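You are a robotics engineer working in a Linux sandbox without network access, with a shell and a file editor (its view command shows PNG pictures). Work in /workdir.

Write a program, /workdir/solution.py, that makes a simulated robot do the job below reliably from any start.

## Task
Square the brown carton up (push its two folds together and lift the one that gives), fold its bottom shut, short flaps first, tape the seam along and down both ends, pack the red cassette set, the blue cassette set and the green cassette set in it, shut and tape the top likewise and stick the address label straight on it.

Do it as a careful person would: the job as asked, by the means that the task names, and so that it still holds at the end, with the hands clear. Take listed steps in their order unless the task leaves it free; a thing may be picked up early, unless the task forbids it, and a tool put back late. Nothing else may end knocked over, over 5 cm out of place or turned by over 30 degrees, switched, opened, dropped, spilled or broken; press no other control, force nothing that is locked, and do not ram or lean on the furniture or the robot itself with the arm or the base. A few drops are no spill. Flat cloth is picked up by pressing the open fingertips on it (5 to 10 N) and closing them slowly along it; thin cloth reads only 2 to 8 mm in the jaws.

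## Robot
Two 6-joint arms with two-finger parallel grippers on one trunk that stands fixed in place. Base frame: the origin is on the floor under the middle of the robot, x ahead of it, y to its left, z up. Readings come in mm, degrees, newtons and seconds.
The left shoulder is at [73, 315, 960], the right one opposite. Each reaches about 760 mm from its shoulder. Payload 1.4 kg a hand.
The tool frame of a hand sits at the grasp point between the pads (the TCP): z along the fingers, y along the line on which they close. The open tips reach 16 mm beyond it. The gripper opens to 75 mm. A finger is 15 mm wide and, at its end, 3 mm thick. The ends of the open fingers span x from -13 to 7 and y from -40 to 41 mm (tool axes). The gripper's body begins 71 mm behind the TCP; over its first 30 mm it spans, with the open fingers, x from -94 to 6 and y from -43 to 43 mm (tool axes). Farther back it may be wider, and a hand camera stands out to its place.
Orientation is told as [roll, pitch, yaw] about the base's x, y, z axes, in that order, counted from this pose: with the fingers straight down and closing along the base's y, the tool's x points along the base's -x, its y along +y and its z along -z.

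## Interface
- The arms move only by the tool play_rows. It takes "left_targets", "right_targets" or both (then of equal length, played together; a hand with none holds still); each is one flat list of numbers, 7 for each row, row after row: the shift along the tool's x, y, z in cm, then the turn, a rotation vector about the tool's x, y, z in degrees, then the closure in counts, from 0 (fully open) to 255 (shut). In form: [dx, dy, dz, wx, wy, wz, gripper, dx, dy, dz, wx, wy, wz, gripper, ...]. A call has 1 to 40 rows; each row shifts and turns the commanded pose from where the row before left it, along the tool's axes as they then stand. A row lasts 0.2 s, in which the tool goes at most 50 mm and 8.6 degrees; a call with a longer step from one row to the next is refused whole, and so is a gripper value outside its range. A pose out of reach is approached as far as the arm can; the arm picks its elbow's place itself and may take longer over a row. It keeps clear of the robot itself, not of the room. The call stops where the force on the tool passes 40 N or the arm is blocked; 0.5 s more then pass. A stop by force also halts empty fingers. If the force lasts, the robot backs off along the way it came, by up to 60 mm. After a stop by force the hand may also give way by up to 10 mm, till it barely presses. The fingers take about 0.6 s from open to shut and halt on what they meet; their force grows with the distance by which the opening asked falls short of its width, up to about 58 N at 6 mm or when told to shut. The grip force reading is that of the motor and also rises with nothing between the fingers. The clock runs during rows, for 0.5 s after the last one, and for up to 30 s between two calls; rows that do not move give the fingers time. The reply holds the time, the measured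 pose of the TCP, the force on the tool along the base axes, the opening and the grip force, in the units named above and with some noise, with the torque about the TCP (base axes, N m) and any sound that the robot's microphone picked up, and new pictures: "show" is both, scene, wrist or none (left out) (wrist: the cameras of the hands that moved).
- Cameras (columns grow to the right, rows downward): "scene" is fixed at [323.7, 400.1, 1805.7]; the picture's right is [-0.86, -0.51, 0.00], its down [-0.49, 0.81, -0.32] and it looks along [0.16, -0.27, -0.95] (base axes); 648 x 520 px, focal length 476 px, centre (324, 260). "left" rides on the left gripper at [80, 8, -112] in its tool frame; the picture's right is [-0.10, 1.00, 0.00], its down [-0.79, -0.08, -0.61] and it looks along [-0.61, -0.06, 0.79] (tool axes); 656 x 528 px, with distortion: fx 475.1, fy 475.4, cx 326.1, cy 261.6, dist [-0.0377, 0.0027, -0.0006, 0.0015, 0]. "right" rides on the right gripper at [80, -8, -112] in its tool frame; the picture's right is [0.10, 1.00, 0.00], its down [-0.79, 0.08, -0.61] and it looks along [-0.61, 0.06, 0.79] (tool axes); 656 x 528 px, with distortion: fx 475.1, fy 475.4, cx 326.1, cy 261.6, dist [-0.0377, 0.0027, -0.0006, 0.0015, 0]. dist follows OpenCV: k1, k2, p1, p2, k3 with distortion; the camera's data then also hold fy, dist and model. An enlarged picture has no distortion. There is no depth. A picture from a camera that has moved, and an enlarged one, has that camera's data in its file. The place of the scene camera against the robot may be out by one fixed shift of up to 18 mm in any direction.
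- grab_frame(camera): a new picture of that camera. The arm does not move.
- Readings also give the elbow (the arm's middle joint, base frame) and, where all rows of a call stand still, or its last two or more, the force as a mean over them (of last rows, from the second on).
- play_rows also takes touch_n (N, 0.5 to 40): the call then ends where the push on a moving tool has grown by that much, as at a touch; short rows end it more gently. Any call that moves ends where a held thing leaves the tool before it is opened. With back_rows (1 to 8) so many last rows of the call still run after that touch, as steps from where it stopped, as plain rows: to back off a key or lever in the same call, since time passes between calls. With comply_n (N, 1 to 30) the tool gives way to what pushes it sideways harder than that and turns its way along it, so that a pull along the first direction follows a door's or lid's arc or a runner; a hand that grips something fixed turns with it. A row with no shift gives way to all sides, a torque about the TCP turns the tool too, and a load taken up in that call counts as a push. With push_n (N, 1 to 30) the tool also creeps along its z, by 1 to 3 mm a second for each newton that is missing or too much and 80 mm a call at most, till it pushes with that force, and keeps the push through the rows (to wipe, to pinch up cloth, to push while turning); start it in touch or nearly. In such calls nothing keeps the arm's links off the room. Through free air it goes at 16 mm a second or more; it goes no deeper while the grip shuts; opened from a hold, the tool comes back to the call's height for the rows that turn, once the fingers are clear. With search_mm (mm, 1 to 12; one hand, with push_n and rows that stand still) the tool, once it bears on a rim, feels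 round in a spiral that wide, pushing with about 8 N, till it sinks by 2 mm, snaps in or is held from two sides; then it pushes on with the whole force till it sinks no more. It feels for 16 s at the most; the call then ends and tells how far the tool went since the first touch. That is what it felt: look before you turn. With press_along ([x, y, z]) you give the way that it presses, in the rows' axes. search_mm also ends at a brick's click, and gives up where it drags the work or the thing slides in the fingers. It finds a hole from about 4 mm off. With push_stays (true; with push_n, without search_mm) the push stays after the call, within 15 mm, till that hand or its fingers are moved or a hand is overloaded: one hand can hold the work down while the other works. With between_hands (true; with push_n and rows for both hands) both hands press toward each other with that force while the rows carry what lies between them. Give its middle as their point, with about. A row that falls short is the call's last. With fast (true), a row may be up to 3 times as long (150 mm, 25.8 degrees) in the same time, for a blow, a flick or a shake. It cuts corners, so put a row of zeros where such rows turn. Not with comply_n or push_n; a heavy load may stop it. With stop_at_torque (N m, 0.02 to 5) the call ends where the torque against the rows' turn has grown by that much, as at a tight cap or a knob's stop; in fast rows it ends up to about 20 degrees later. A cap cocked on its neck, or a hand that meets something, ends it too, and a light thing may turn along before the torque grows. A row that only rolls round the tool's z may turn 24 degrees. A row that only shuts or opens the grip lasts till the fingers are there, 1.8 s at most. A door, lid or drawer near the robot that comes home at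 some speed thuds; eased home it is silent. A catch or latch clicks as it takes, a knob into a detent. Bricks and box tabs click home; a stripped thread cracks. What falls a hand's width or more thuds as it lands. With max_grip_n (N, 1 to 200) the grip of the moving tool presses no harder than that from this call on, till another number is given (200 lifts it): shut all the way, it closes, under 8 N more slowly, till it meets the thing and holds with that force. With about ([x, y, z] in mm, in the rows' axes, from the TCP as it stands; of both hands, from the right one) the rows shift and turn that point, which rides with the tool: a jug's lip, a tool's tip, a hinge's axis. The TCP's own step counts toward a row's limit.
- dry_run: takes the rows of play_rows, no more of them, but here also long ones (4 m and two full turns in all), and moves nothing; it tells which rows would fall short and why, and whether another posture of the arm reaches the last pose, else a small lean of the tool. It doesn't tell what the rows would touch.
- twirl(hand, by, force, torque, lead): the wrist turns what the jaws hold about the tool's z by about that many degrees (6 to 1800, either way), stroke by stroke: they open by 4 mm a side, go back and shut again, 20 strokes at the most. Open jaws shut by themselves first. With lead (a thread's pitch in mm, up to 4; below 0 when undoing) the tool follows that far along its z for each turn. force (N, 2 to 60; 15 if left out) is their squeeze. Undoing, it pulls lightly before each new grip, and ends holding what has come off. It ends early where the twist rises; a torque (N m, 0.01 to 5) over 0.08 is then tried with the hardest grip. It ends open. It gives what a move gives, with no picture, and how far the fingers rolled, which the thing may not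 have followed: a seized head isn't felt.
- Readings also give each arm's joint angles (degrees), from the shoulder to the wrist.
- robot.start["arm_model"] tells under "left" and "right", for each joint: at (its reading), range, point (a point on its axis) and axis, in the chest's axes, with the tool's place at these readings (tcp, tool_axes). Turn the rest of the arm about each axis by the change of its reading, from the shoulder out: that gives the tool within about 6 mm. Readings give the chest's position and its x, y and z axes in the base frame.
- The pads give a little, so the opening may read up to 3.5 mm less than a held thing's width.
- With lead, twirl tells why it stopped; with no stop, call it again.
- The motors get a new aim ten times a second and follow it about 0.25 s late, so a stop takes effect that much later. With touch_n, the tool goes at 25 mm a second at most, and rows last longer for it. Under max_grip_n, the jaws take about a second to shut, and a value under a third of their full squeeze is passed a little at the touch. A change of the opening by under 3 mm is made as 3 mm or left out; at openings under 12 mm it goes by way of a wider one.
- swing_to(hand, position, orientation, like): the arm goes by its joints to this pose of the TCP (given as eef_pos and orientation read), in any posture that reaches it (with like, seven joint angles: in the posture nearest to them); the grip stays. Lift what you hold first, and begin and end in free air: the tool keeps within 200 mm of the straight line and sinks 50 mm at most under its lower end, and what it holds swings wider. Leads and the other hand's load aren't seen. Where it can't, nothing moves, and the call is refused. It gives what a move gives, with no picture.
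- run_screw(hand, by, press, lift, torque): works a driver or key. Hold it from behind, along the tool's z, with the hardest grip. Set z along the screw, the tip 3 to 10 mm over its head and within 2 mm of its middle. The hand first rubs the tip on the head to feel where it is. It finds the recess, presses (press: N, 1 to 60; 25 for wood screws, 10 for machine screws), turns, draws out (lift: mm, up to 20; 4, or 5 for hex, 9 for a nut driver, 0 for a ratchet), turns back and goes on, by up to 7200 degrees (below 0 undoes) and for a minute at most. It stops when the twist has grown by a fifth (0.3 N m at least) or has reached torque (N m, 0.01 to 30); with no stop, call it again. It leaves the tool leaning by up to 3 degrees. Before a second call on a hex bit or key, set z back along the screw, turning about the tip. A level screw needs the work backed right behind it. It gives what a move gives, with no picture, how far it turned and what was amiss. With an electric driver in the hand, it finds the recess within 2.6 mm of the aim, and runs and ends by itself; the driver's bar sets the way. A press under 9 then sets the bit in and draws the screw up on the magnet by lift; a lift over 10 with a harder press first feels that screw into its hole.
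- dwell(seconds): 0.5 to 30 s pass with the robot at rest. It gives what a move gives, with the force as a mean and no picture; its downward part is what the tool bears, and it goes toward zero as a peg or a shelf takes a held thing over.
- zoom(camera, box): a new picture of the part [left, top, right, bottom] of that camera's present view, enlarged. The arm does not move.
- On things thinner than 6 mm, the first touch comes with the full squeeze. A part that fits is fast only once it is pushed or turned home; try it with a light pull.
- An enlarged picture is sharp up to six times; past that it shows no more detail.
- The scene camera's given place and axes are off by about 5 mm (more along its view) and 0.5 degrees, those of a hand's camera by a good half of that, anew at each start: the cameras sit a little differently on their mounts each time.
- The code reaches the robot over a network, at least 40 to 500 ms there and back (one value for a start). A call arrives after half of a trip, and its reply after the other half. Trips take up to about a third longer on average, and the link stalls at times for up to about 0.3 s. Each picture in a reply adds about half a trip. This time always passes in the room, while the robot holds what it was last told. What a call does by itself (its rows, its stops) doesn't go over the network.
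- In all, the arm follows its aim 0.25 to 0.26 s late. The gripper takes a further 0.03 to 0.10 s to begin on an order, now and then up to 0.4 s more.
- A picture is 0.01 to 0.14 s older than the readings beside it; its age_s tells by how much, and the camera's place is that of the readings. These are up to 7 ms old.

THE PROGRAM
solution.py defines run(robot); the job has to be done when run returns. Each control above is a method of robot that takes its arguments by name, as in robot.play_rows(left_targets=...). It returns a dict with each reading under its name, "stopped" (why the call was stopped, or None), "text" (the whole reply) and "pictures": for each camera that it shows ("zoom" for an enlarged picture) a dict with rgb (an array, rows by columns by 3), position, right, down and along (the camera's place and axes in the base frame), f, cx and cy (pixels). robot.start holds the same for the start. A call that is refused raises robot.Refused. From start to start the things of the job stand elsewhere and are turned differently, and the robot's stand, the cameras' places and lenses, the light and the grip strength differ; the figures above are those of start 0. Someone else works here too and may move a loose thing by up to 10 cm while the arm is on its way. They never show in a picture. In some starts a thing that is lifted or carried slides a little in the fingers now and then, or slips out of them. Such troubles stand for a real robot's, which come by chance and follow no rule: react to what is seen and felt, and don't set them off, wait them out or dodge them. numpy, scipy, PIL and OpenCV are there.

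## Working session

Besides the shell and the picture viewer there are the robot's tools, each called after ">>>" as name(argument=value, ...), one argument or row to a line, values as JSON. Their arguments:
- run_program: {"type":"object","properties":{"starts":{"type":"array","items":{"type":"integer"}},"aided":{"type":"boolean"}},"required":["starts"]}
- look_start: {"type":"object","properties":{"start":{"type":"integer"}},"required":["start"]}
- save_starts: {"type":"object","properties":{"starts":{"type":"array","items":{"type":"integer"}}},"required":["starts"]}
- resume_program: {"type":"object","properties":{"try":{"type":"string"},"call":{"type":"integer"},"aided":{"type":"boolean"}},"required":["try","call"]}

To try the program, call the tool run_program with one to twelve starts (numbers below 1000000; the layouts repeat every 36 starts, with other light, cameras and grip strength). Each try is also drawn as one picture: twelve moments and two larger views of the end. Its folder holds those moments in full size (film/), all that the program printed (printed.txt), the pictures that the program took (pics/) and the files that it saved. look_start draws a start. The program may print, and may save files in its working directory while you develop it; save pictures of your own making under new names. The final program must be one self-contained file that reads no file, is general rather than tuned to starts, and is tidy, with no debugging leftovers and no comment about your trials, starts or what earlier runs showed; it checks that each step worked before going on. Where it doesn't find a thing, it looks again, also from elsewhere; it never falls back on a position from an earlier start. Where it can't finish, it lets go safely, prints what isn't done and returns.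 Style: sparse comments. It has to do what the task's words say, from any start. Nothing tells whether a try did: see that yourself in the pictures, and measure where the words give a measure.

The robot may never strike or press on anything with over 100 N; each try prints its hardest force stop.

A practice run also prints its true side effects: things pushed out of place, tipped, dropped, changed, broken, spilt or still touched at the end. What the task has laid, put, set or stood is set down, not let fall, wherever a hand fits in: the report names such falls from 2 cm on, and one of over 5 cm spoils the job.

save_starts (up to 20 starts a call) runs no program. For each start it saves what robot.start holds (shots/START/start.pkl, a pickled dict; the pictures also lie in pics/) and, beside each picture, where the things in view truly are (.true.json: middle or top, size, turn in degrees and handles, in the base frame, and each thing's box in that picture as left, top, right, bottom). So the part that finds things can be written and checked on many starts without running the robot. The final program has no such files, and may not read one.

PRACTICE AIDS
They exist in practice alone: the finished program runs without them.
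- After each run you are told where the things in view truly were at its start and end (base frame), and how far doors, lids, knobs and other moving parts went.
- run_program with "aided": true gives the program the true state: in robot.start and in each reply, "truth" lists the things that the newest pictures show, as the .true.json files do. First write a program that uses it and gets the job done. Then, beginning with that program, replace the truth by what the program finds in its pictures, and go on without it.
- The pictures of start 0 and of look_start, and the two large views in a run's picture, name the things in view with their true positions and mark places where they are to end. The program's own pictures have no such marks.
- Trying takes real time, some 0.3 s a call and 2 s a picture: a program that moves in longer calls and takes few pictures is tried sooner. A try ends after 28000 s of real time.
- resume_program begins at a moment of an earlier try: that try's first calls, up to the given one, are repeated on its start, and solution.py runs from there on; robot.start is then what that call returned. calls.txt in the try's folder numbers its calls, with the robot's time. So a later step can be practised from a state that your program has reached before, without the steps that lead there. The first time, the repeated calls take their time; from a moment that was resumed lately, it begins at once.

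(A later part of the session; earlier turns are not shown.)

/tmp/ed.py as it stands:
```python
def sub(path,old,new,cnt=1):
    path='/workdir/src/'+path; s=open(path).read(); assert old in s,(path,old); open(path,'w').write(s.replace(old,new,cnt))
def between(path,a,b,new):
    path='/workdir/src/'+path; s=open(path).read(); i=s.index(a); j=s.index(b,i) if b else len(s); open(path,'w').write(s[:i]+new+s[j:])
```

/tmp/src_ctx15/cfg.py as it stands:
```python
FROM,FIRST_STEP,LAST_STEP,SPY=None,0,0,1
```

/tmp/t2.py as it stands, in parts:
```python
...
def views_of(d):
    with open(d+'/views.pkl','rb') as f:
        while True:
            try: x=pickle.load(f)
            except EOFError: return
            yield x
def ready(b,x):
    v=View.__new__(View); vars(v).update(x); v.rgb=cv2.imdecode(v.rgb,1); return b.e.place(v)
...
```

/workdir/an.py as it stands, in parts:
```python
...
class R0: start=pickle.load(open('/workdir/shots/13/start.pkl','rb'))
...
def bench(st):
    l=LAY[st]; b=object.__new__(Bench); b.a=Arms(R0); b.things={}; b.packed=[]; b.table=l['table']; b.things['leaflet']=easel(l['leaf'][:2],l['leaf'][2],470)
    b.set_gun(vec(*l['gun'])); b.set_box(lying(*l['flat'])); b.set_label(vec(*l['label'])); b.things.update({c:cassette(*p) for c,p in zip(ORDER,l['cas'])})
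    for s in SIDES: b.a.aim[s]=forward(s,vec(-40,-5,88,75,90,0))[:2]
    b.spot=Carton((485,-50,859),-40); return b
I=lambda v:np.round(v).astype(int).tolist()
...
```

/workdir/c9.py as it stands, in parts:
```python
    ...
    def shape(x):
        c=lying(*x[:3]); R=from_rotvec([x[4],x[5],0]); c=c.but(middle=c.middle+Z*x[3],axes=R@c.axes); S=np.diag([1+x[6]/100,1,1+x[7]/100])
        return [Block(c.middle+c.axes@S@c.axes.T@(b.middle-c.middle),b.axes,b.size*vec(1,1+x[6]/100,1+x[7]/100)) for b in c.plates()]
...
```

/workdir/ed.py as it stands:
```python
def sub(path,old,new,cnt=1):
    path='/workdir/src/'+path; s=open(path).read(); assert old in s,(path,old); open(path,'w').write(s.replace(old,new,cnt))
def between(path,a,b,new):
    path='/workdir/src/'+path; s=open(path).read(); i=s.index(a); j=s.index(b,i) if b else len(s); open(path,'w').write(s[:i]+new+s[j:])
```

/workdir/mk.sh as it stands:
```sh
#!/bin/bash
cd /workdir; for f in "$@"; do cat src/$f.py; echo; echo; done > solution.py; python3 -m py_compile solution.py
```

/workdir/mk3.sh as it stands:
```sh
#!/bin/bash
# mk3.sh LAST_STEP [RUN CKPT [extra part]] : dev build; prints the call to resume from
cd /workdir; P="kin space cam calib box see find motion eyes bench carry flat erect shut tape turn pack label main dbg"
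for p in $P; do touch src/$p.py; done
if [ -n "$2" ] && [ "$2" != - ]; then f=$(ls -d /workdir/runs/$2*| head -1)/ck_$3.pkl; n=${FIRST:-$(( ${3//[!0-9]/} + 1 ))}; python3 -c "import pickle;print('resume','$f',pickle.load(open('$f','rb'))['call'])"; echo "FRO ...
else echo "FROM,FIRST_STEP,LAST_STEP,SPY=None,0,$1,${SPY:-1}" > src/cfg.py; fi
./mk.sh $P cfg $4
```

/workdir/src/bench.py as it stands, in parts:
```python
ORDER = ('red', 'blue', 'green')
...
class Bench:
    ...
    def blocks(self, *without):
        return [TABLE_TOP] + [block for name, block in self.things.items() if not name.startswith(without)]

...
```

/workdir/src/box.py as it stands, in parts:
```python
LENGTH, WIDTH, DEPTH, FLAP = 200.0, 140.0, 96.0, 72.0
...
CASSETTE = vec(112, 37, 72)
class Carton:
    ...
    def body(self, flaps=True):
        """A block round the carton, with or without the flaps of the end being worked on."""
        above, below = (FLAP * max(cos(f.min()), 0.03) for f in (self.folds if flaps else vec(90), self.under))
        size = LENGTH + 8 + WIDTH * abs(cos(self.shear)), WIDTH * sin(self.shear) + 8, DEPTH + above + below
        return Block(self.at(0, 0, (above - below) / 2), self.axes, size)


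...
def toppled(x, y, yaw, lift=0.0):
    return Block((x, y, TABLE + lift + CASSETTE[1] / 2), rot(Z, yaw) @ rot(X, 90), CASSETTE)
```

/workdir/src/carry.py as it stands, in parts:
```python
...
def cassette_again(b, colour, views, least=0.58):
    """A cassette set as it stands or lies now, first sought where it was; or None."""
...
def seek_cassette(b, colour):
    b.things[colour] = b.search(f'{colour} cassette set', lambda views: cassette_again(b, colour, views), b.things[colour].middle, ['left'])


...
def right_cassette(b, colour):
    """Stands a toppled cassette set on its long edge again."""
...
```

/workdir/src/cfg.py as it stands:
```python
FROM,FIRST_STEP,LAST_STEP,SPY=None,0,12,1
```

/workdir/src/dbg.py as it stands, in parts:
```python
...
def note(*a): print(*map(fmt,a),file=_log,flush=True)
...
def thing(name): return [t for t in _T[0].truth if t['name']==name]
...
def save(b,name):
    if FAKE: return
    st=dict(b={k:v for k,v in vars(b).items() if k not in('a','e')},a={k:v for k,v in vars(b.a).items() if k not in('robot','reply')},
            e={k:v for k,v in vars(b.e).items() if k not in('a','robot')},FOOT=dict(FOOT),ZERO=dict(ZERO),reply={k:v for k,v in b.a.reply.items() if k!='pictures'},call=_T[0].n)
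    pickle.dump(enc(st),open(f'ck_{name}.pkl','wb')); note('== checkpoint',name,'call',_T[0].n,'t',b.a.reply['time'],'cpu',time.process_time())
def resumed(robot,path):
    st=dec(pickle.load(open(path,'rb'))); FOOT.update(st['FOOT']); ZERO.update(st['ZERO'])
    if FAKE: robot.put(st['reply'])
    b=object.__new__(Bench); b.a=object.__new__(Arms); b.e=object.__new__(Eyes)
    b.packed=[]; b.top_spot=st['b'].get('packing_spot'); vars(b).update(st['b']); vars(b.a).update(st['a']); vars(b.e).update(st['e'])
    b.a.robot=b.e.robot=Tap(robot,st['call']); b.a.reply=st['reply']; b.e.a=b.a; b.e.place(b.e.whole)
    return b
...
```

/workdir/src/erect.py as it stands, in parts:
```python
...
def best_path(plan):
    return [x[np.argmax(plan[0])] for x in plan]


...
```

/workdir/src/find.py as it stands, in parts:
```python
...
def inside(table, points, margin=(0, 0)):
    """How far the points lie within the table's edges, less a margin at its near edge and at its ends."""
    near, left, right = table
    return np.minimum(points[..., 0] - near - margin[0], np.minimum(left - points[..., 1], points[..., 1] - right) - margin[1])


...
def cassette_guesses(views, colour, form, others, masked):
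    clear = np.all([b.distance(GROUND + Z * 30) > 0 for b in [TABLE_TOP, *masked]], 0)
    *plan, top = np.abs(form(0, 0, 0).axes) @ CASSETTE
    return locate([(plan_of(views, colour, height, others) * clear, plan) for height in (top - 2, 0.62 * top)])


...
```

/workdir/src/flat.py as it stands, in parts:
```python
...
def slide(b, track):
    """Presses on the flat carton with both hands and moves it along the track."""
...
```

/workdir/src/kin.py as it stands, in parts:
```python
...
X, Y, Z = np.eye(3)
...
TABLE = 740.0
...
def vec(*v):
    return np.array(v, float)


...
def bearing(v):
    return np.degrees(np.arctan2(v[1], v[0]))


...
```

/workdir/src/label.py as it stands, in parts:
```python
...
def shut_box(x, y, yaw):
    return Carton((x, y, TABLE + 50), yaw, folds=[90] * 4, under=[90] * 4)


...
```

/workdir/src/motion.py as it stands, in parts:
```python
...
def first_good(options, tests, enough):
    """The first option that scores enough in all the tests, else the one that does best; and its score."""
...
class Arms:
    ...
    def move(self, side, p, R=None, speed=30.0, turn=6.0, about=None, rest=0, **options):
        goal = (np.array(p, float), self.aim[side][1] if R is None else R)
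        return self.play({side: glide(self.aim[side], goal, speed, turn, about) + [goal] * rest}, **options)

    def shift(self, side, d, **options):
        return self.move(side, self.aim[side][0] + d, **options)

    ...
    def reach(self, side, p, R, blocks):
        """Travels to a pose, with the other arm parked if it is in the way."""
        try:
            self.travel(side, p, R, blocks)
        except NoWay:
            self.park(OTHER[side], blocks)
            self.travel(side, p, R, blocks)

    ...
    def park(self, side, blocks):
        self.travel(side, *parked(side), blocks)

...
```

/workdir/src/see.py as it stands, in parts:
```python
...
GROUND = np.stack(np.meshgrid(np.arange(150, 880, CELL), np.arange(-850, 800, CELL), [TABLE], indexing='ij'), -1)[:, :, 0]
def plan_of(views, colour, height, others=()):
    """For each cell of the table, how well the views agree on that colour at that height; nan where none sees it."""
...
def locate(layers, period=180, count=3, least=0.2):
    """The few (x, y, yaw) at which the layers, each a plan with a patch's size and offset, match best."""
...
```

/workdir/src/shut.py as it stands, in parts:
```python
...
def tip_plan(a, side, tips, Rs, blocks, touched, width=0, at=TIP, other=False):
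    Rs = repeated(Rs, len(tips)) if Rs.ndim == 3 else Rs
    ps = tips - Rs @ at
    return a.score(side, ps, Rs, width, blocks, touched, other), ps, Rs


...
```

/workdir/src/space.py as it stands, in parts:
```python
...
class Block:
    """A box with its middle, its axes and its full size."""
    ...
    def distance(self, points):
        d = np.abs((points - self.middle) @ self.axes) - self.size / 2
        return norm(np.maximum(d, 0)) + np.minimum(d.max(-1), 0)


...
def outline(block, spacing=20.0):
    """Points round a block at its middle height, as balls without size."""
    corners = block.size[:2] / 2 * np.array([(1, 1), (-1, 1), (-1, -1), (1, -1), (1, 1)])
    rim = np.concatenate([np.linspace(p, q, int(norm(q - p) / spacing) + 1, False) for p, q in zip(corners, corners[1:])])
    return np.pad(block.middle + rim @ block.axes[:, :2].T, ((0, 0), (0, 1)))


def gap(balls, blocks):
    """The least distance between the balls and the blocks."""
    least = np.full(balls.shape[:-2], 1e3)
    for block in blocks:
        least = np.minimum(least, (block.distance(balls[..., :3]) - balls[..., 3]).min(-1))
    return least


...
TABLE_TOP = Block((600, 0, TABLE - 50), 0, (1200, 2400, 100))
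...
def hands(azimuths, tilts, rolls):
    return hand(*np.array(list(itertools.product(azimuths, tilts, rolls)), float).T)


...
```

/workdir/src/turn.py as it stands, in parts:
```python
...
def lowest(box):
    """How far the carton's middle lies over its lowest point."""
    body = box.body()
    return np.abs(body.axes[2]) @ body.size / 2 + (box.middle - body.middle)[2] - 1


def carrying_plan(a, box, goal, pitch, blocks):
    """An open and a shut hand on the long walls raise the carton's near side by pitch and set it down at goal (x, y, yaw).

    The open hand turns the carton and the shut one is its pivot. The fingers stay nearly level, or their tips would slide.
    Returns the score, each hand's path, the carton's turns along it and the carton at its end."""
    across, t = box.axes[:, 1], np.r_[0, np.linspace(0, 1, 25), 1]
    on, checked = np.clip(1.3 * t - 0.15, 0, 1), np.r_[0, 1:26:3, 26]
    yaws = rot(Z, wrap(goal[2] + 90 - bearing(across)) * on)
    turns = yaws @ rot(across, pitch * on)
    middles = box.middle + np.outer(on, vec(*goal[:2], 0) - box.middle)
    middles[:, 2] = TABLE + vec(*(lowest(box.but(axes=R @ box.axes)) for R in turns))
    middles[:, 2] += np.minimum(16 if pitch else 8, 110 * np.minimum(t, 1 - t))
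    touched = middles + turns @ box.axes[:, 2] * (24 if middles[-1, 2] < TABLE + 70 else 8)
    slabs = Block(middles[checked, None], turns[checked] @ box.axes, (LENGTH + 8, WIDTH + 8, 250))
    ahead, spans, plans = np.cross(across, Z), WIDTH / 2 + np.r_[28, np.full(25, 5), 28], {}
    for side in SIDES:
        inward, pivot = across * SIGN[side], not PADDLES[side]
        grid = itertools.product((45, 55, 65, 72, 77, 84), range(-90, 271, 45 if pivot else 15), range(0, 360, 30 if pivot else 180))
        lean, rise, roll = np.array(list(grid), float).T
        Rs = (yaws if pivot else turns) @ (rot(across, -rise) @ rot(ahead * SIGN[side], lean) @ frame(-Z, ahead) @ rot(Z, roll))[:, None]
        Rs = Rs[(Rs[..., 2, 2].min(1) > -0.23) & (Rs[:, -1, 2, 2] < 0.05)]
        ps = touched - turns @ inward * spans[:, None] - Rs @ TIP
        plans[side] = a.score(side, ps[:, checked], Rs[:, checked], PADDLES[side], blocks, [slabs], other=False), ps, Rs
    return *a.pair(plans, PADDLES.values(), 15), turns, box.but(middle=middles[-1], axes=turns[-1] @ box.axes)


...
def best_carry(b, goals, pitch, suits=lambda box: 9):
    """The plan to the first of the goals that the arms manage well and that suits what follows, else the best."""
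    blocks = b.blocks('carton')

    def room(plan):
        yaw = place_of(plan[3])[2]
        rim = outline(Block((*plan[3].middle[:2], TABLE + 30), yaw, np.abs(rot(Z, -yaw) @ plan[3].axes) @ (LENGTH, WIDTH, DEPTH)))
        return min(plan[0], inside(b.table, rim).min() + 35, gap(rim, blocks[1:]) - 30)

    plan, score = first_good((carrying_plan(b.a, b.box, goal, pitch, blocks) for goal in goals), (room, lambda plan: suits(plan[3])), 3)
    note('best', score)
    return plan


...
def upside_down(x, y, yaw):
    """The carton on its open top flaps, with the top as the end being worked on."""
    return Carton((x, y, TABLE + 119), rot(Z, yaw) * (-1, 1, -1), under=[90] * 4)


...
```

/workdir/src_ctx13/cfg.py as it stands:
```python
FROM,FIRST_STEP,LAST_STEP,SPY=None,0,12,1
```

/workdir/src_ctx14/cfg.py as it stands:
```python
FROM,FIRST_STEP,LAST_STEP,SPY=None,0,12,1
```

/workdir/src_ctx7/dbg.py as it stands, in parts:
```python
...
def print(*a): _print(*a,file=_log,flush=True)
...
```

```bash
cd /workdir && sed -n '/^def first_plan/,/^def shut(b)/p' src/shut.py; tail -22 /tmp/fk/19.txt | head -8 | cut -c1-200; tail -25 /tmp/fk/16.txt | cut -c1-200
```

```text
def first_plan(a, box, blocks):
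    angles = np.linspace(box.folds[2], 76, 13)
    shut_short = box.but(folds=(95, 95, *box.folds[2:]))
    return *pinch_plan(a, 'left', shut_short, FIRST, angles, ((75, 82, 88), (42, 50, 56), (60, 70, 80)), blocks), angles


def fold_short(b):
    """Pushes both short flaps flat; the right hand stays on them."""
    a, box = b.a, b.box
    length = box.axes[:, 0]
    score, paths = straddle_plan(a, box, b.blocks('carton'))
    note('straddle', score, paths['left'][0][1].T @ box.axes)
    a.travel_both({s: (path[0][0] - path[0][1][:, 2] * 50, path[0][1]) for s, path in paths.items()}, (75, 75), parts(b))
    if b.box_moved():
        return False
    a.play({s: glide(a.aim[s], path[0], 15) for s, path in paths.items()})
    a.play(paths)
    for _ in range(4):
        off = (a.point('right') - box.middle) @ length + 1
        note('right', (a.point('right') - box.middle) @ box.axes, 'left', (a.point('left') - box.middle) @ box.axes)
        if abs(off) < 2:
            break
        a.shift('right', -length * off, speed=4)
    spy(b, 'straddled')
    a.shift('left', Z * 15 - length * 15, speed=8)
    a.shift('left', Z * 10 - length * 50)
    b.set_box(box.but(folds=(97, 97, *box.folds[2:])))
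    return True


def fold_long(b, straddled):
    """The left hand folds one long flap over the short ones and holds it while the right hand folds the other."""
    a, box, blocks = b.a, b.box, b.blocks('carton')
    across = box.axes[:, 1]
    score, ps, Rs, bends = first_plan(a, box, blocks)
    note('first', score, (ps[0] - box.middle) @ box.axes, Rs[0].T @ box.axes)
    pinch(b, 'left', ps[0], Rs[0])
    path, (low, high) = bearing_down('left', ps, Rs), np.searchsorted(bends, (42, 66))
    a.play({'left': path[:low + 2]})
    if straddled:
        a.shift('right', Z * 25 - across * 3, speed=8)
        a.shift('right', Z * 75 - across * 15)
    a.play({'left': path[low + 2:] + path[-1:] * 35 + path[high:][::-1]})
    spy(b, 'first')
    b.set_box(box.but(folds=(90, 90, bends[high], box.folds[3])))
    angles = vec(-18, -8, 0, 7, 15, 22, 27, 32, 36, 41, 46, 52, 60, 69, 78, 86) + min(0, box.folds[3]) * np.linspace(1, 0, 16)
    tips, forces = poke(box, SECOND, angles, 60, -62)
    leans = hands(bearing(across) + vec(0, 15, 30), (30, 42), (0,))
    score, _, axes = best_path(tip_plan(a, 'right', tips, leans, blocks, [box.flap(SECOND, angles), box.body(False)]))
    note('second', score, axes[0].T @ box.axes)
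    pushing = tip_path('right', tips, forces, axes)
    a.closure['right'] = 255
    a.travel('right', *pushing[0], parts(b))
    yielding_at = np.interp(angles, (31, 51), (high, low)).round().astype(int)
    holding_back = [braced('left', ps[i], Rs[i], -Z * 2 - f * (0.85, 0.85, 0), np.zeros(3)) for i, f in zip(yielding_at, forces)]
    start = a.pose('left')[0]
    for i, j in ((0, 8), (8, 12), (12, 16)):
        a.play({'right': pushing[i:j], 'left': holding_back[i:j]})
        spy(b, 'second %d' % angles[j - 1])
        note('     left moved', (a.pose('left')[0] - start) @ box.axes, 'right off', (a.point('right') - tips[j - 1]) @ box.axes, 'F', a.force('right') @ box.axes, a.force('left') @ box.axes)
    a.play({'right': pushing[-1:] * 15})
    spy(b, 'second')
    a.play({'right': list(zip(tips - axes @ TIP, axes))[:3:-1], 'left': holding_back[:-4:-1] + path[low:low + 1]})
    unpinch(a, 'left', ps[max(low - 1, 0)], Rs[max(low - 1, 0)])
    a.shift('right', Z * 40 - across * 20)


def shut(b):
      slip [-9.  0.  0.] miss [0. 0. 0.] ()
      slip [-9.  0.  0.] miss [0. 0. 0.] ()
      slip [-9.  0.  0.] miss [0. 0. 0.] ()
strip True
  lift 0.0 (100.0)
>> 8 turn it over
best -60.0
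best -1.3
      slip [-9.  0.  0.] miss [0. 0. 0.] ()
      slip [-9.  0.  0.] miss [0. 0. 0.] ()
      slip [-9.  0.  0.] miss [0. 0. 0.] ()
strip True
  lift 0.0 (100.0)
>> 12 stick the label on
label grip (85 0 -1 10) -4.9
label grip (81 -30 -1 10) 6
best -0.3
carry -0.3 [494.8 -55.3 790. ] [473.6 -15.2 789.2] ([-0.03 -0.99 -0.15] [ 0.74  0.64 -0.22])
ayable(box) > 5)
    ~~~~~~~~~^^^^^^^^^^^^^^^^^^^^^^^^^^^^^^^^^^^^^^^^^^^^^^^^^^^^^^^^^^^^^^^^^^^^^^^^^^^^^^^^^^^^^^^^^^^^^^^^^^^^^^^^^^^^^^^^^^^^^^^^^^^^^^^^^^^^^
  File "/workdir/solution.py", line 2525, in bring_box
    hop(b, place_of(spot))
    ~~~^^^^^^^^^^^^^^^^^^^
  File "/workdir/solution.py", line 2517, in hop
    carry_box(b, best_carry(b, np.linspace(place, place_of(b.box), 6)[:5], 0))
    ~~~~~~~~~^^^^^^^^^^^^^^^^^^^^^^^^^^^^^^^^^^^^^^^^^^^^^^^^^^^^^^^^^^^^^^^^^
  File "/workdir/solution.py", line 2489, in carry_box
    a.travel_both({s: (ps[0], Rs[0]) for s, (ps, Rs) in plans.items()}, PADDLES.values(), parts(b))
    ~~~~~~~~~~~~~^^^^^^^^^^^^^^^^^^^^^^^^^^^^^^^^^^^^^^^^^^^^^^^^^^^^^^^^^^^^^^^^^^^^^^^^^^^^^^^^^^
  File "/workdir/solution.py", line 1057, in travel_both
    raise NoWay('the arms cannot both get to their places')
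NoWay: the arms cannot both get to their places
```

```bash
cd /workdir && cat > /tmp/t3.py <<'EOF'
import sys,time; sys.path.insert(0,'/workdir')
from an import *
b=bench(int(sys.argv[1])); a=b.a; blocks=b.blocks('carton',*ORDER); print(b.label,b.gun)
for name,mk in (('low',lambda x,y,w:shut_box(x,y,w)),('high',lambda x,y,w:upside_down(x,y,w))):
  for yaw in (-30,-40,-50):
    for x in (470,490,510):
        print(name,yaw,x,[round(float(carrying_plan(a,mk(x,y,yaw),vec(x-15,y+20,yaw+10),0,blocks)[0])) for y in (-90,-60,-30,0)])
EOF
OMP_NUM_THREADS=1 python3 /tmp/t3.py 19 > /tmp/o1.txt & OMP_NUM_THREADS=1 python3 /tmp/t3.py 16 >/tmp/o2.txt; wait; paste /tmp/o1.txt /tmp/o2.txt
```

```text
[ 368.9 -348.8  -95.9] [ 544.3 -357.3  -90.3]	[ 382.7 -330.   -60.8] [ 618.6 -344.2  -92.3]
low -30 470 [4, 15, 15, 9]	low -30 470 [-1, 2, 7, 15]
low -30 490 [6, 9, 3, -1]	low -30 490 [0, 1, 7, 15]
low -30 510 [3, -3, 0, -2]	low -30 510 [0, -1, 9, 15]
low -40 470 [6, 5, -1, -5]	low -40 470 [0, 4, 14, 12]
low -40 490 [-2, -1, -3, -5]	low -40 490 [0, 7, 14, 12]
low -40 510 [0, -2, -4, -5]	low -40 510 [0, 2, 14, 11]
low -50 470 [-1, -3, -4, -1]	low -50 470 [3, 1, -1, -1]
low -50 490 [-2, -5, 0, -1]	low -50 490 [0, 5, 2, -1]
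low -50 510 [-6, -4, -2, -1]	low -50 510 [0, 4, 2, -1]
high -30 470 [14, 15, 15, 15]	high -30 470 [15, 15, 15, 15]
high -30 490 [15, 15, 15, 11]	high -30 490 [15, 15, 15, 15]
high -30 510 [15, 11, 5, -1]	high -30 510 [10, 15, 15, 15]
high -40 470 [15, 15, 13, 7]	high -40 470 [15, 15, 14, 12]
high -40 490 [13, 7, 1, -5]	high -40 490 [14, 15, 14, 12]
high -40 510 [0, -6, 0, -1]	high -40 510 [14, 15, 14, 11]
high -50 470 [7, 0, 0, -1]	high -50 470 [9, 7, 2, -1]
high -50 490 [-2, -3, -8, -1]	high -50 490 [7, 5, 3, -1]
high -50 510 [-3, -14, -19, -1]	high -50 510 [4, 4, 2, -1]
```

```bash
cd /workdir && cat > /tmp/e6.py <<'EOF'
import sys; sys.path.insert(0,'/workdir')
from ed import *
sub('turn.py','def carrying_plan(a, box, goal, pitch, blocks):','def carrying_plan(a, box, goal, pitch, blocks, lifted=True):')
sub('turn.py','The open hand turns the carton and the shut one is its pivot. The fingers stay nearly level, or their tips would slide.','The open hand turns the carton and the shut one is its pivot. To lift it the fingers stay nearly level, or their tips would slide.')
sub('turn.py','np.minimum(16 if pitch else 8, 110 * np.minimum(t, 1 - t))','np.minimum(16 if pitch else 8, 110 * np.minimum(t, 1 - t)) * lifted')
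sub('turn.py','''        grid = itertools.product((45, 55, 65, 72, 77, 84), range(-90, 271, 45 if pivot else 15), range(0, 360, 30 if pivot else 180))
        lean, rise, roll = np.array(list(grid), float).T
''','''        leans, rises = ((45, 55, 65, 72, 77, 84), range(-90, 271, 45 if pivot else 15)) if lifted else ((25, 35, 45, 55, 65), (0, -20, 20, -40, 40))
        lean, rise, roll = np.array(list(itertools.product(leans, rises, range(0, 360, 30 if pivot else 180))), float).T
''')
sub('turn.py','''        Rs = Rs[(Rs[..., 2, 2].min(1) > -0.23) & (Rs[:, -1, 2, 2] < 0.05)]
''','''        if lifted:
            Rs = Rs[(Rs[..., 2, 2].min(1) > -0.23) & (Rs[:, -1, 2, 2] < 0.05)]
''')
sub('turn.py','''    plan, score = first_good((carrying_plan(b.a, b.box, goal, pitch, blocks) for goal in goals), (room, lambda plan: suits(plan[3])), 3)
''','''    plans = (carrying_plan(b.a, b.box, goal, pitch, blocks, lifted) for lifted in (True, False)[:1 if pitch else 2] for goal in goals)
    plan, score = first_good(plans, (room, lambda plan: suits(plan[3])), 3)
''')
sub('shut.py',"a.shift('right', Z * 75 - across * 15)","a.shift('right', Z * 64 - across * 27)")
EOF
python3 /tmp/e6.py; ./mk3.sh 12 -; sed -i 's/vec(x-15,y+20,yaw+10),0,blocks)/vec(x-15,y+20,yaw+10),0,blocks,False)/' /tmp/t3.py; OMP_NUM_THREADS=1 python3 /tmp/t3.py 19 > /tmp/o1.txt & OMP_NUM_THREADS=1 python3 /tmp/t3.py 16 >/tmp/o2.txt; wait; paste /tmp/o1.txt /tmp/o2.txt
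```

```text
[ 368.9 -348.8  -95.9] [ 544.3 -357.3  -90.3]	[ 382.7 -330.   -60.8] [ 618.6 -344.2  -92.3]
low -30 470 [15, 15, 15, 15]	low -30 470 [15, 15, 15, 15]
low -30 490 [15, 14, 14, 14]	low -30 490 [15, 15, 15, 15]
low -30 510 [9, 9, 10, 7]	low -30 510 [13, 14, 14, 12]
low -40 470 [9, 9, 9, 9]	low -40 470 [9, 9, 9, 9]
low -40 490 [9, 9, 7, 7]	low -40 490 [9, 9, 9, 9]
low -40 510 [7, 7, 7, 2]	low -40 510 [7, 7, 7, 7]
low -50 470 [7, 7, 7, 7]	low -50 470 [7, 7, 7, 7]
low -50 490 [0, 2, 4, 0]	low -50 490 [0, 2, 4, 5]
low -50 510 [-6, -1, -5, -5]	low -50 510 [-6, -1, -5, -5]
high -30 470 [15, 15, 15, 15]	high -30 470 [15, 15, 15, 15]
high -30 490 [15, 15, 15, 9]	high -30 490 [15, 15, 15, 15]
high -30 510 [12, 13, 6, 4]	high -30 510 [12, 13, 13, 12]
high -40 470 [1, 2, 4, 4]	high -40 470 [1, 2, 4, 4]
high -40 490 [-4, 0, -5, -3]	high -40 490 [-4, 0, -5, -3]
high -40 510 [0, 0, 0, -4]	high -40 510 [0, 0, 0, -4]
high -50 470 [-4, -8, -3, -6]	high -50 470 [-4, -8, -3, -6]
high -50 490 [-2, 0, -4, -7]	high -50 490 [-2, 0, -4, -7]
high -50 510 [-6, -1, -5, -7]	high -50 510 [-6, -1, -5, -7]
```

```bash
cd /workdir && cat > /tmp/e7.py <<'EOF'
import sys; sys.path.insert(0,'/workdir')
from ed import *
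sub('turn.py','''    slabs = Block(middles[checked, None], turns[checked] @ box.axes, (LENGTH + 8, WIDTH + 8, 250))
''','''    slabs = Block(middles[checked, None], turns[checked] @ box.axes, (LENGTH + 8, WIDTH + 8, 250 if lifted or box.folds.min() < 80 else DEPTH + 8))
''')
sub('turn.py','"""The carton on its open top flaps, with the top as the end being worked on."""','"""The carton on its open top flaps, with the top as the end being worked on."""')
sub('turn.py','250 if lifted or box.folds.min() < 80 else DEPTH + 8))','250 if lifted else 2 * rim + 8))')
sub('turn.py','''    slabs = Block(middles[checked''','''    rim = box.body().middle[2] + np.abs(box.axes[2]) @ box.body().size / 2 - box.middle[2]
    slabs = Block(middles[checked''')
sub('turn.py','''    rim = box.body().middle[2] + np.abs(box.axes[2]) @ box.body().size / 2 - box.middle[2]
''','''    rim = 2 * (box.body().middle[2] - TABLE) - lowest(box)
''')
EOF
python3 /tmp/e7.py; ./mk3.sh 12 -; OMP_NUM_THREADS=1 python3 /tmp/t3.py 19 > /tmp/o1.txt & OMP_NUM_THREADS=1 python3 /tmp/t3.py 16 >/tmp/o2.txt; wait; paste /tmp/o1.txt /tmp/o2.txt
```

```text
[ 368.9 -348.8  -95.9] [ 544.3 -357.3  -90.3]	[ 382.7 -330.   -60.8] [ 618.6 -344.2  -92.3]
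low -30 470 [15, 15, 15, 15]	low -30 470 [15, 15, 15, 15]
low -30 490 [15, 15, 15, 15]	low -30 490 [15, 15, 15, 15]
low -30 510 [15, 15, 14, 14]	low -30 510 [15, 15, 15, 15]
low -40 470 [15, 15, 15, 14]	low -40 470 [15, 15, 15, 15]
low -40 490 [14, 14, 14, 14]	low -40 490 [14, 14, 14, 14]
low -40 510 [14, 14, 8, 2]	low -40 510 [14, 14, 14, 14]
low -50 470 [9, 12, 14, 13]	low -50 470 [9, 12, 14, 14]
low -50 490 [0, 2, 4, 0]	low -50 490 [0, 2, 4, 5]
low -50 510 [-6, -1, -5, -5]	low -50 510 [-6, -1, -5, -5]
high -30 470 [15, 15, 15, 15]	high -30 470 [15, 15, 15, 15]
high -30 490 [15, 15, 15, 15]	high -30 490 [15, 15, 15, 15]
high -30 510 [15, 15, 15, 15]	high -30 510 [15, 15, 15, 15]
high -40 470 [15, 15, 15, 15]	high -40 470 [15, 15, 15, 15]
high -40 490 [14, 14, 14, 14]	high -40 490 [14, 14, 14, 14]
high -40 510 [13, 14, 14, 14]	high -40 510 [13, 14, 14, 14]
high -50 470 [7, 10, 12, 13]	high -50 470 [7, 10, 12, 13]
high -50 490 [-2, 0, 2, 3]	high -50 490 [-2, 0, 2, 3]
high -50 510 [-6, -1, -5, -7]	high -50 510 [-6, -1, -5, -7]
```

```bash
cd /workdir && cat > src/x13.py <<'EOF'
def extra(b):
    a=b.a; a.park('right',b.blocks()); opts=[]
    for c in ORDER:
        t=b.things[c]
        for s in (1,-1):
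            d=t.axes[:,1]*s; end=toppled(*(t.middle+d*60)[:2],bearing(t.axes[:,0]))
            tips=np.array([t.middle+Z*80-d*35,t.middle+Z*30-d*35,t.middle+Z*30+d*22])
            sc,ps,Rs=best_path(tip_plan(a,'left',tips,hands(range(-60,61,30),(10,25),(0,60,-60)),b.blocks(c),[]))
            opts.append((min(sc*4,gap(outline(end),b.blocks(c,'carton')[1:]),inside(b.table,outline(end)).min(),2*gap(outline(end),[Block(b.box.middle,b.box.body().axes,b.box.body().size+(0,80,0))])),c,ps,Rs))
    sc,c,ps,Rs=max(opts,key=lambda o:o[0]); note('topple',c,sc)
    a.closure['left']=255; a.reach('left',ps[0],Rs[0],b.blocks()); a.move('left',ps[1],speed=15); a.move('left',ps[2],speed=10); a.shift('left',Z*70)
    for _ in range(3):
        seek_cassette(b,c); t=b.things[c]; note('now',t.middle,t.axes[2,2],bearing(t.axes[:,0]),[(k['centre'],k['yaw'],k['tilt']) for k in thing('cassette set')])
        if t.axes[2,2]>.5: break
        right_cassette(b,c)
EOF
./mk3.sh 0 - - x13
```

```text
(no output)
```

>>> run_program(
  starts=[20,18,25,3],
  aided=true,
)

```text
start 20: the program ran to its end; ended at 211 s after 116 calls; force stops 0; side effects: none; picture: runs/079_start20/film.png
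truly, at the start (base frame, mm): brown carton middle [442.0, 92.0, 742.0], turned -95.0 degrees; cassette set middle [628.0, 250.0, 776.0], turned -145.0 degrees; brown carton inside top [400.0, 95.0, 813.0], turned -95.0 degrees; cassette set middle [464.0, 300.0, 776.0], turned 72.0 degrees; cassette set middle [499.0, 453.0, 776.0], turned 58.0 degrees; address label middle [389.0, -288.0, 815.0], turned -98.0 degrees; brown carton back bottom flap middle [347.0, -41.0, 751.0], turned to 0.0 degrees (shut 90.0, open 0.0); brown carton front bottom flap middle [359.0, 99.0, 742.0], turned to 0.0 degrees (shut 90.0, open 0.0); brown carton back wall middle [431.0, -47.0, 751.0], turned to 178.0 degrees (shut 90.0, open 0.0); brown carton left bottom flap middle [365.0, 128.0, 748.0], turned to 0.0 degrees (shut 90.0, open 0.0); brown carton left wall middle [445.0, 122.0, 748.0], turned to 2.0 degrees (shut 90.0, open 0.0); brown carton back top flap middle [515.0, -54.0, 751.0], turned to 0.0 degrees (shut 90.0, open 0.0); brown carton left top flap middle [524.0, 116.0, 748.0], turned to 0.0 degrees (shut 90.0, open 0.0); brown carton front top flap middle [526.0, 85.0, 742.0], turned to 0.0 degrees (shut 90.0, open 0.0); label feeder middle [415.0, -291.0, 777.0], turned -98.0 degrees
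truly, at the end (base frame, mm): brown carton middle [442.0, 92.0, 742.0], turned -95.0 degrees; cassette set middle [668.0, 196.0, 758.0], turned -144.0 degrees; brown carton inside top [400.0, 95.0, 813.0], turned -95.0 degrees; cassette set middle [464.0, 300.0, 776.0], turned 72.0 degrees; cassette set middle [499.0, 453.0, 776.0], turned 58.0 degrees; address label middle [389.0, -288.0, 815.0], turned -98.0 degrees; label feeder middle [415.0, -291.0, 777.0], turned -98.0 degrees
truly, parts that move: brown carton back bottom flap turns from 90 (shut) to 0 (open) degrees: 0 at the start, 0 to 0 on the way, 0 at the end; brown carton front bottom flap turns from 90 (shut) to 0 (open) degrees: 0 at the start, 0 to 0 on the way, 0 at the end; brown carton back wall turns from 90 (shut) to 0 (open) degrees: 178 at the start, 178 to 178 on the way, 178 at the end; brown carton left bottom flap turns from 90 (shut) to 0 (open) degrees: 0 at the start, 0 to 0 on the way, 0 at the end; brown carton left wall turns from 90 (shut) to 0 (open) degrees: 2 at the start, 2 to 2 on the way, 2 at the end; brown carton back top flap turns from 90 (shut) to 0 (open) degrees: 0 at the start, 0 to 0 on the way, 0 at the end; brown carton left top flap turns from 90 (shut) to 0 (open) degrees: 0 at the start, 0 to 0 on the way, 0 at the end; brown carton front top flap turns from 90 (shut) to 0 (open) degrees: 0 at the start, 0 to 0 on the way, 0 at the end

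start 18: the program ran to its end; ended at 183 s after 104 calls; force stops 0; side effects: none; picture: runs/079_start18/film.png
truly, at the start (base frame, mm): brown carton middle [468.0, -88.0, 742.0], turned -84.0 degrees; cassette set middle [522.0, 87.0, 776.0], turned 174.0 degrees; brown carton inside top [426.0, -92.0, 813.0], turned -84.0 degrees; cassette set middle [561.0, 179.0, 776.0], turned -25.0 degrees; cassette set middle [573.0, 341.0, 776.0], turned -50.0 degrees; address label middle [422.0, -420.0, 815.0], turned -75.0 degrees; brown carton front bottom flap middle [384.0, -96.0, 742.0], turned to 0.0 degrees (shut 90.0, open 0.0); brown carton left bottom flap middle [385.0, -66.0, 748.0], turned to 0.0 degrees (shut 90.0, open 0.0); brown carton back bottom flap middle [398.0, -235.0, 751.0], turned to 0.0 degrees (shut 90.0, open 0.0); brown carton left wall middle [465.0, -58.0, 748.0], turned to 2.0 degrees (shut 90.0, open 0.0); brown carton back wall middle [482.0, -227.0, 751.0], turned to 178.0 degrees (shut 90.0, open 0.0); brown carton left top flap middle [544.0, -50.0, 748.0], turned to 0.0 degrees (shut 90.0, open 0.0); brown carton front top flap middle [551.0, -80.0, 742.0], turned to 0.0 degrees (shut 90.0, open 0.0); brown carton back top flap middle [565.0, -219.0, 751.0], turned to 0.0 degrees (shut 90.0, open 0.0); label feeder middle [447.0, -413.0, 777.0], turned -75.0 degrees
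truly, at the end (base frame, mm): cassette set middle [522.0, 87.0, 776.0], turned 174.0 degrees; brown carton inside top [426.0, -92.0, 813.0], turned -84.0 degrees; cassette set middle [561.0, 179.0, 776.0], turned -25.0 degrees; cassette set middle [488.0, 324.0, 776.0], turned -47.0 degrees; address label middle [422.0, -420.0, 815.0], turned -75.0 degrees; label feeder middle [447.0, -413.0, 777.0], turned -75.0 degrees; brown carton back bottom flap middle [398.0, -235.0, 751.0], turned to 0.0 degrees (shut 90.0, open 0.0)
truly, parts that move: brown carton front bottom flap turns from 90 (shut) to 0 (open) degrees: 0 at the start, 0 to 0 on the way, 0 at the end; brown carton left bottom flap turns from 90 (shut) to 0 (open) degrees: 0 at the start, 0 to 0 on the way, 0 at the end; brown carton back bottom flap turns from 90 (shut) to 0 (open) degrees: 0 at the start, 0 to 0 on the way, 0 at the end; brown carton left wall turns from 90 (shut) to 0 (open) degrees: 2 at the start, 2 to 2 on the way, 2 at the end; brown carton back wall turns from 90 (shut) to 0 (open) degrees: 178 at the start, 178 to 178 on the way, 178 at the end; brown carton left top flap turns from 90 (shut) to 0 (open) degrees: 0 at the start, 0 to 0 on the way, 0 at the end; brown carton front top flap turns from 90 (shut) to 0 (open) degrees: 0 at the start, 0 to 0 on the way, 0 at the end; brown carton back top flap turns from 90 (shut) to 0 (open) degrees: 0 at the start, 0 to 0 on the way, 0 at the end

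start 25: the program ran to its end; ended at 163 s after 100 calls; force stops 0; side effects: none; picture: runs/079_start25/film.png
truly, at the start (base frame, mm): brown carton middle [490.0, 52.0, 742.0], turned -92.0 degrees; cassette set middle [382.0, 279.0, 776.0], turned -84.0 degrees; brown carton inside top [448.0, 54.0, 813.0], turned -92.0 degrees; cassette set middle [552.0, 309.0, 776.0], turned 20.0 degrees; cassette set middle [572.0, 446.0, 776.0], turned 102.0 degrees; address label middle [381.0, -296.0, 815.0], turned -113.0 degrees; brown carton back bottom flap middle [401.0, -85.0, 751.0], turned to 0.0 degrees (shut 90.0, open 0.0); brown carton right bottom flap middle [403.0, -115.0, 744.0], turned to -0.0 degrees (shut 90.0, open 0.0); brown carton front bottom flap middle [406.0, 55.0, 742.0], turned to 0.0 degrees (shut 90.0, open 0.0); brown carton left bottom flap middle [411.0, 85.0, 748.0], turned to 0.0 degrees (shut 90.0, open 0.0); brown carton back wall middle [484.0, -88.0, 751.0], turned to 178.0 degrees (shut 90.0, open 0.0); brown carton left wall middle [491.0, 82.0, 748.0], turned to 2.0 degrees (shut 90.0, open 0.0); label feeder middle [405.0, -306.0, 777.0], turned -113.0 degrees; brown carton back top flap middle [568.0, -91.0, 751.0], turned to 0.0 degrees (shut 90.0, open 0.0); brown carton front top flap middle [573.0, 49.0, 742.0], turned to 0.0 degrees (shut 90.0, open 0.0); brown carton left top flap middle [571.0, 79.0, 748.0], turned to 0.0 degrees (shut 90.0, open 0.0)
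truly, at the end (base frame, mm): brown carton middle [490.0, 52.0, 742.0], turned -92.0 degrees; cassette set middle [382.0, 279.0, 776.0], turned -84.0 degrees; brown carton inside top [448.0, 54.0, 813.0], turned -92.0 degrees; cassette set middle [568.0, 271.0, 776.0], turned 22.0 degrees; cassette set middle [572.0, 446.0, 776.0], turned 102.0 degrees; address label middle [381.0, -296.0, 815.0], turned -113.0 degrees; brown carton left bottom flap middle [411.0, 85.0, 748.0], turned to 0.0 degrees (shut 90.0, open 0.0); label feeder middle [405.0, -306.0, 777.0], turned -113.0 degrees; brown carton left wall middle [491.0, 82.0, 748.0], turned to 2.0 degrees (shut 90.0, open 0.0); brown carton front bottom flap middle [406.0, 55.0, 742.0], turned to 0.0 degrees (shut 90.0, open 0.0); brown carton left top flap middle [571.0, 79.0, 748.0], turned to 0.0 degrees (shut 90.0, open 0.0); brown carton front top flap middle [573.0, 49.0, 742.0], turned to 0.0 degrees (shut 90.0, open 0.0)
truly, parts that move: brown carton back bottom flap turns from 90 (shut) to 0 (open) degrees: 0 at the start, 0 to 0 on the way, 0 at the end; brown carton right bottom flap turns from 90 (shut) to 0 (open) degrees: -0 at the start, -0 to -0 on the way, -0 at the end; brown carton front bottom flap turns from 90 (shut) to 0 (open) degrees: 0 at the start, 0 to 0 on the way, 0 at the end; brown carton left bottom flap turns from 90 (shut) to 0 (open) degrees: 0 at the start, 0 to 0 on the way, 0 at the end; brown carton back wall turns from 90 (shut) to 0 (open) degrees: 178 at the start, 178 to 178 on the way, 178 at the end; brown carton left wall turns from 90 (shut) to 0 (open) degrees: 2 at the start, 2 to 2 on the way, 2 at the end; brown carton back top flap turns from 90 (shut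) to 0 (open) degrees: 0 at the start, 0 to 0 on the way, 0 at the end; brown carton front top flap turns from 90 (shut) to 0 (open) degrees: 0 at the start, 0 to 0 on the way, 0 at the end

start 3: the program ran to its end; ended at 224 s after 115 calls; force stops 0; side effects: none; picture: runs/079_start3/film.png
truly, at the start (base frame, mm): brown carton middle [409.0, 80.0, 742.0], turned -81.0 degrees; cassette set middle [423.0, 222.0, 776.0], turned -180.0 degrees; brown carton inside top [368.0, 73.0, 813.0], turned -81.0 degrees; cassette set middle [484.0, 311.0, 776.0], turned -7.0 degrees; cassette set middle [551.0, 417.0, 776.0], turned -30.0 degrees; address label middle [357.0, -320.0, 815.0], turned -75.0 degrees; brown carton back bottom flap middle [348.0, -71.0, 751.0], turned to 0.0 degrees (shut 90.0, open 0.0); brown carton front bottom flap middle [326.0, 67.0, 742.0], turned to 0.0 degrees (shut 90.0, open 0.0); brown carton back wall middle [431.0, -58.0, 751.0], turned to 178.0 degrees (shut 90.0, open 0.0); brown carton left bottom flap middle [326.0, 97.0, 748.0], turned to 0.0 degrees (shut 90.0, open 0.0); brown carton left wall middle [405.0, 110.0, 748.0], turned to 2.0 degrees (shut 90.0, open 0.0); brown carton back top flap middle [513.0, -45.0, 751.0], turned to 0.0 degrees (shut 90.0, open 0.0); label feeder middle [382.0, -313.0, 777.0], turned -75.0 degrees; brown carton front top flap middle [492.0, 93.0, 742.0], turned to 0.0 degrees (shut 90.0, open 0.0); brown carton left top flap middle [483.0, 122.0, 748.0], turned to 0.0 degrees (shut 90.0, open 0.0)
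truly, at the end (base frame, mm): cassette set middle [423.0, 222.0, 776.0], turned -180.0 degrees; brown carton inside top [368.0, 73.0, 813.0], turned -81.0 degrees; cassette set middle [484.0, 311.0, 776.0], turned -7.0 degrees; cassette set middle [581.0, 474.0, 758.0], turned -27.0 degrees; address label middle [357.0, -320.0, 815.0], turned -75.0 degrees; label feeder middle [382.0, -313.0, 777.0], turned -75.0 degrees
truly, parts that move: brown carton back bottom flap turns from 90 (shut) to 0 (open) degrees: 0 at the start, 0 to 0 on the way, 0 at the end; brown carton front bottom flap turns from 90 (shut) to 0 (open) degrees: 0 at the start, 0 to 0 on the way, 0 at the end; brown carton back wall turns from 90 (shut) to 0 (open) degrees: 178 at the start, 178 to 178 on the way, 178 at the end; brown carton left bottom flap turns from 90 (shut) to 0 (open) degrees: 0 at the start, 0 to 0 on the way, 0 at the end; brown carton left wall turns from 90 (shut) to 0 (open) degrees: 2 at the start, 2 to 2 on the way, 2 at the end; brown carton back top flap turns from 90 (shut) to 0 (open) degrees: 0 at the start, 0 to 0 on the way, 0 at the end; brown carton front top flap turns from 90 (shut) to 0 (open) degrees: 0 at the start, 0 to 0 on the way, 0 at the end; brown carton left top flap turns from 90 (shut) to 0 (open) degrees: 0 at the start, 0 to 0 on the way, 0 at the end
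```

```bash
cd /workdir; for s in 20 18 25 3; do echo == $s; sed -n '/^topple/,$p' runs/079_start$s/log.txt | cut -c1-200 | tail -14; done
```

```text
== 20
topple red 60.0
now [660.4 207.4 776. ] 1.0 36.8 (((668.0 196.0 758.0) -144.0 90) ((464.0 300.0 776.0) 72.0 0) ((499.0 453.0 776.0) 58.0 0))
== checkpoint x call 116 t 210.5 cpu 31.9
DONE
== 18
topple green 60.0
now [487.1 322.6 776. ] 1.0 133.3 (((522.0 87.0 776.0) 174.0 0) ((561.0 179.0 776.0) -25.0 0) ((488.0 324.0 776.0) -47.0 0))
== checkpoint x call 104 t 182.2 cpu 27.2
DONE
== 25
topple blue 60.0
now [565.7 272.6 776. ] 1.0 22.5 (((382.0 279.0 776.0) -84.0 0) ((568.0 271.0 776.0) 22.0 0) ((572.0 446.0 776.0) 102.0 0))
== checkpoint x call 100 t 162.4 cpu 23.7
DONE
== 3
Traceback (most recent call last):
  File "solution.py", line 3013, in run
    if 'extra' in globals(): extra(b); save(b,'x')
                             ~~~~~^^^
  File "solution.py", line 3040, in extra
    seek_cassette(b,c); t=b.things[c]; note('now',t.middle,t.axes[2,2],bearing(t.axes[:,0]),[(k['centre'],k['yaw'],k['tilt']) for k in thing('cassette set')])
    ~~~~~~~~~~~~~^^^^^
  File "solution.py", line 1333, in seek_cassette
    b.things[colour] = b.search(f'{colour} cassette set', lambda views: cassette_again(b, colour, views), b.things[colour].middle, ['left'])
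                       ~~~~~~~~^^^^^^^^^^^^^^^^^^^^^^^^^^^^^^^^^^^^^^^^^^^^^^^^^^^^^^^^^^^^^^^^^^^^^^^^^^^^^^^^^^^^^^^^^^^^^^^^^^^^^^^^^^^^^
  File "solution.py", line 1225, in search
    raise Trouble(f'the {name} is not to be seen')
<run_path>.Trouble: the green cassette set is not to be seen
```

```bash
cd /workdir && python3 - <<'EOF'
import glob,os,numpy as np,cv2
from PIL import Image
ims=[]
for s in (20,3):
    fs=sorted(glob.glob(f'runs/079_start{s}/pics/*.png'),key=lambda f:int(os.path.basename(f).split('_')[0]))
    for f in (fs[-2:] if s==20 else fs[-8:-6]): print(f); ims.append(cv2.resize(np.array(Image.open(f).convert('RGB')),(520,416)))
Image.fromarray(np.vstack([np.hstack(ims[:2]),np.hstack(ims[2:])])).save('/tmp/m.png')
EOF
```

```text
runs/079_start20/pics/141_left.png
runs/079_start20/pics/142_zoom.png
runs/079_start3/pics/126_left.png
runs/079_start3/pics/127_zoom.png
```

View /tmp/m.png

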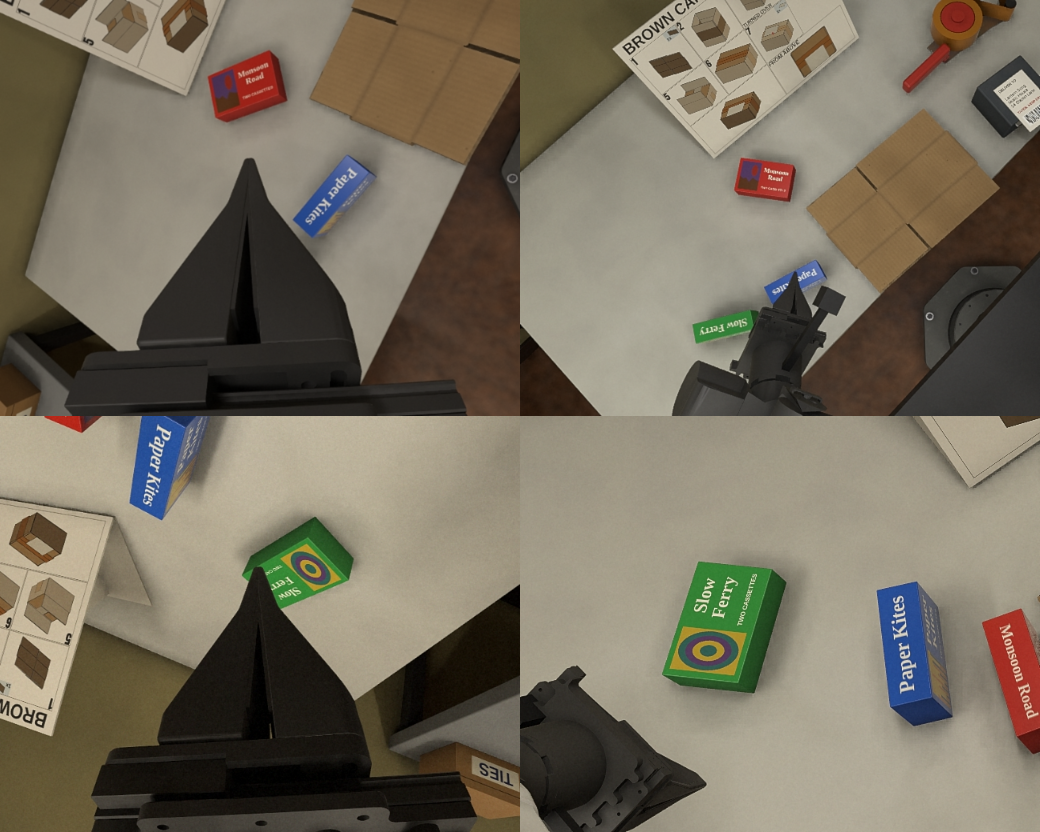

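```bash
cd /workdir && cat > /tmp/e8.py <<'EOF'
import sys; sys.path.insert(0,'/workdir')
from ed import *
between('find.py','def cassette_guesses','def find_cassette','''def cassette_guesses(views, colour, form, others, masked):
    """Where a set may stand or lie; a lying one shows a picture in other colours."""
    clear = np.all([b.distance(GROUND + Z * 30) > 0 for b in [TABLE_TOP, *masked]], 0)
    if form is cassette:
        return locate([(plan_of(views, colour, height, others) * clear, CASSETTE[:2]) for height in (70, 45)])
    own = np.nan_to_num(plan_of(views, colour, 30, others)) * clear
    covered = (1 - plan_of(views, 'paper', 30, others)) * ndimage.maximum_filter(ndimage.uniform_filter(own, 3), 19)
    return locate([(own, CASSETTE[::2]), *[(covered * clear, CASSETTE[::2])] * 3])


''')
EOF
python3 /tmp/e8.py; ./mk3.sh 12 -; cat > /tmp/t4.py <<'EOF'
import sys,time; sys.path.insert(0,'/workdir')
from an import *
import an
exec(open('/tmp/t2.py').read().split('for st in map')[0].split('import an\n')[1])
F=an.fit
def fit2(shape,guess,*a):
    r=F(shape,guess,*a); print('    ',('up' if shape(guess)[0].axes[2,2]>.5 else 'flat'),I(guess),I(r[0]),int(100*r[1])); return r
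an.fit=fit2
for d,col,n in (('079_start20','red',1),('079_start3','green',4)):
    d='/workdir/runs/'+d; b=resumed(R0,d+'/ck_0.pkl'); X=list(views_of(d))
    for i in range(n):
        V=[ready(b,x) for x in X[len(X)-2*i-2:len(X)-2*i]]
        if i: an.fit=F
        r=cassette_again(b,col,V); print(d[-8:],r and (I(r.middle),I(bearing(r.axes[:,0]))))
EOF
OMP_NUM_THREADS=1 python3 /tmp/t4.py
```

```text
     up [629, 248, 35, 0] [623, 239, 34, 0] 8
     up [640, 195, 80, 0] [645, 201, 89, 0] 34
     up [640, 215, 45, 0] [661, 207, 37, 1] 65
     up [625, 175, 135, 0] [628, 188, 129, 0] 32
     flat [629, 248, 35, 0] [633, 244, 39, 0] 29
     flat [650, 180, 135, 0] [667, 168, 128, 1] 42
     flat [660, 195, 45, 0] [672, 194, 36, 2] 100
_start20 ([672, 194, 758], 36)
     up [550, 418, 149, 0] [549, 416, 151, 0] 8
     up [580, 450, 25, 0] [565, 452, 24, -1] 30
     up [550, 445, 160, 0] [552, 452, 160, 0] 38
     up [600, 455, 45, 0] [604, 467, 49, 0] 22
     flat [550, 418, 149, 0] [543, 414, 149, 0] 19
     flat [590, 455, 45, 0] [585, 447, 60, 0] 48
     flat [580, 475, 155, 0] [577, 474, 152, 0] 100
9_start3 ([577, 474, 758], 152)
9_start3 None
9_start3 ([577, 473, 758], 153)
9_start3 ([578, 474, 758], 153)
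```

```bash
cd /workdir && python3 - <<'EOF'
s=open('src/x13.py').read()
s=s.replace("def extra(b):\n","def topple(b):\n").replace("    for _ in range(3):\n        seek_cassette","    seek_cassette(b,c); return c\ndef extra(b):\n    for _ in range(3):\n        c=topple(b)\n        if b.things[c].axes[2,2]<.5: break\n    for _ in range(3):\n        seek_cassette").replace("t.middle+Z*30-d*35,t.middle+Z*30+d*22","t.middle+Z*29-d*35,t.middle+Z*37+d*22").replace("speed=10)","speed=25)")
open('src/x13.py','w').write(s)
EOF
./mk3.sh 0 - - x13
```

```text
(no output)
```

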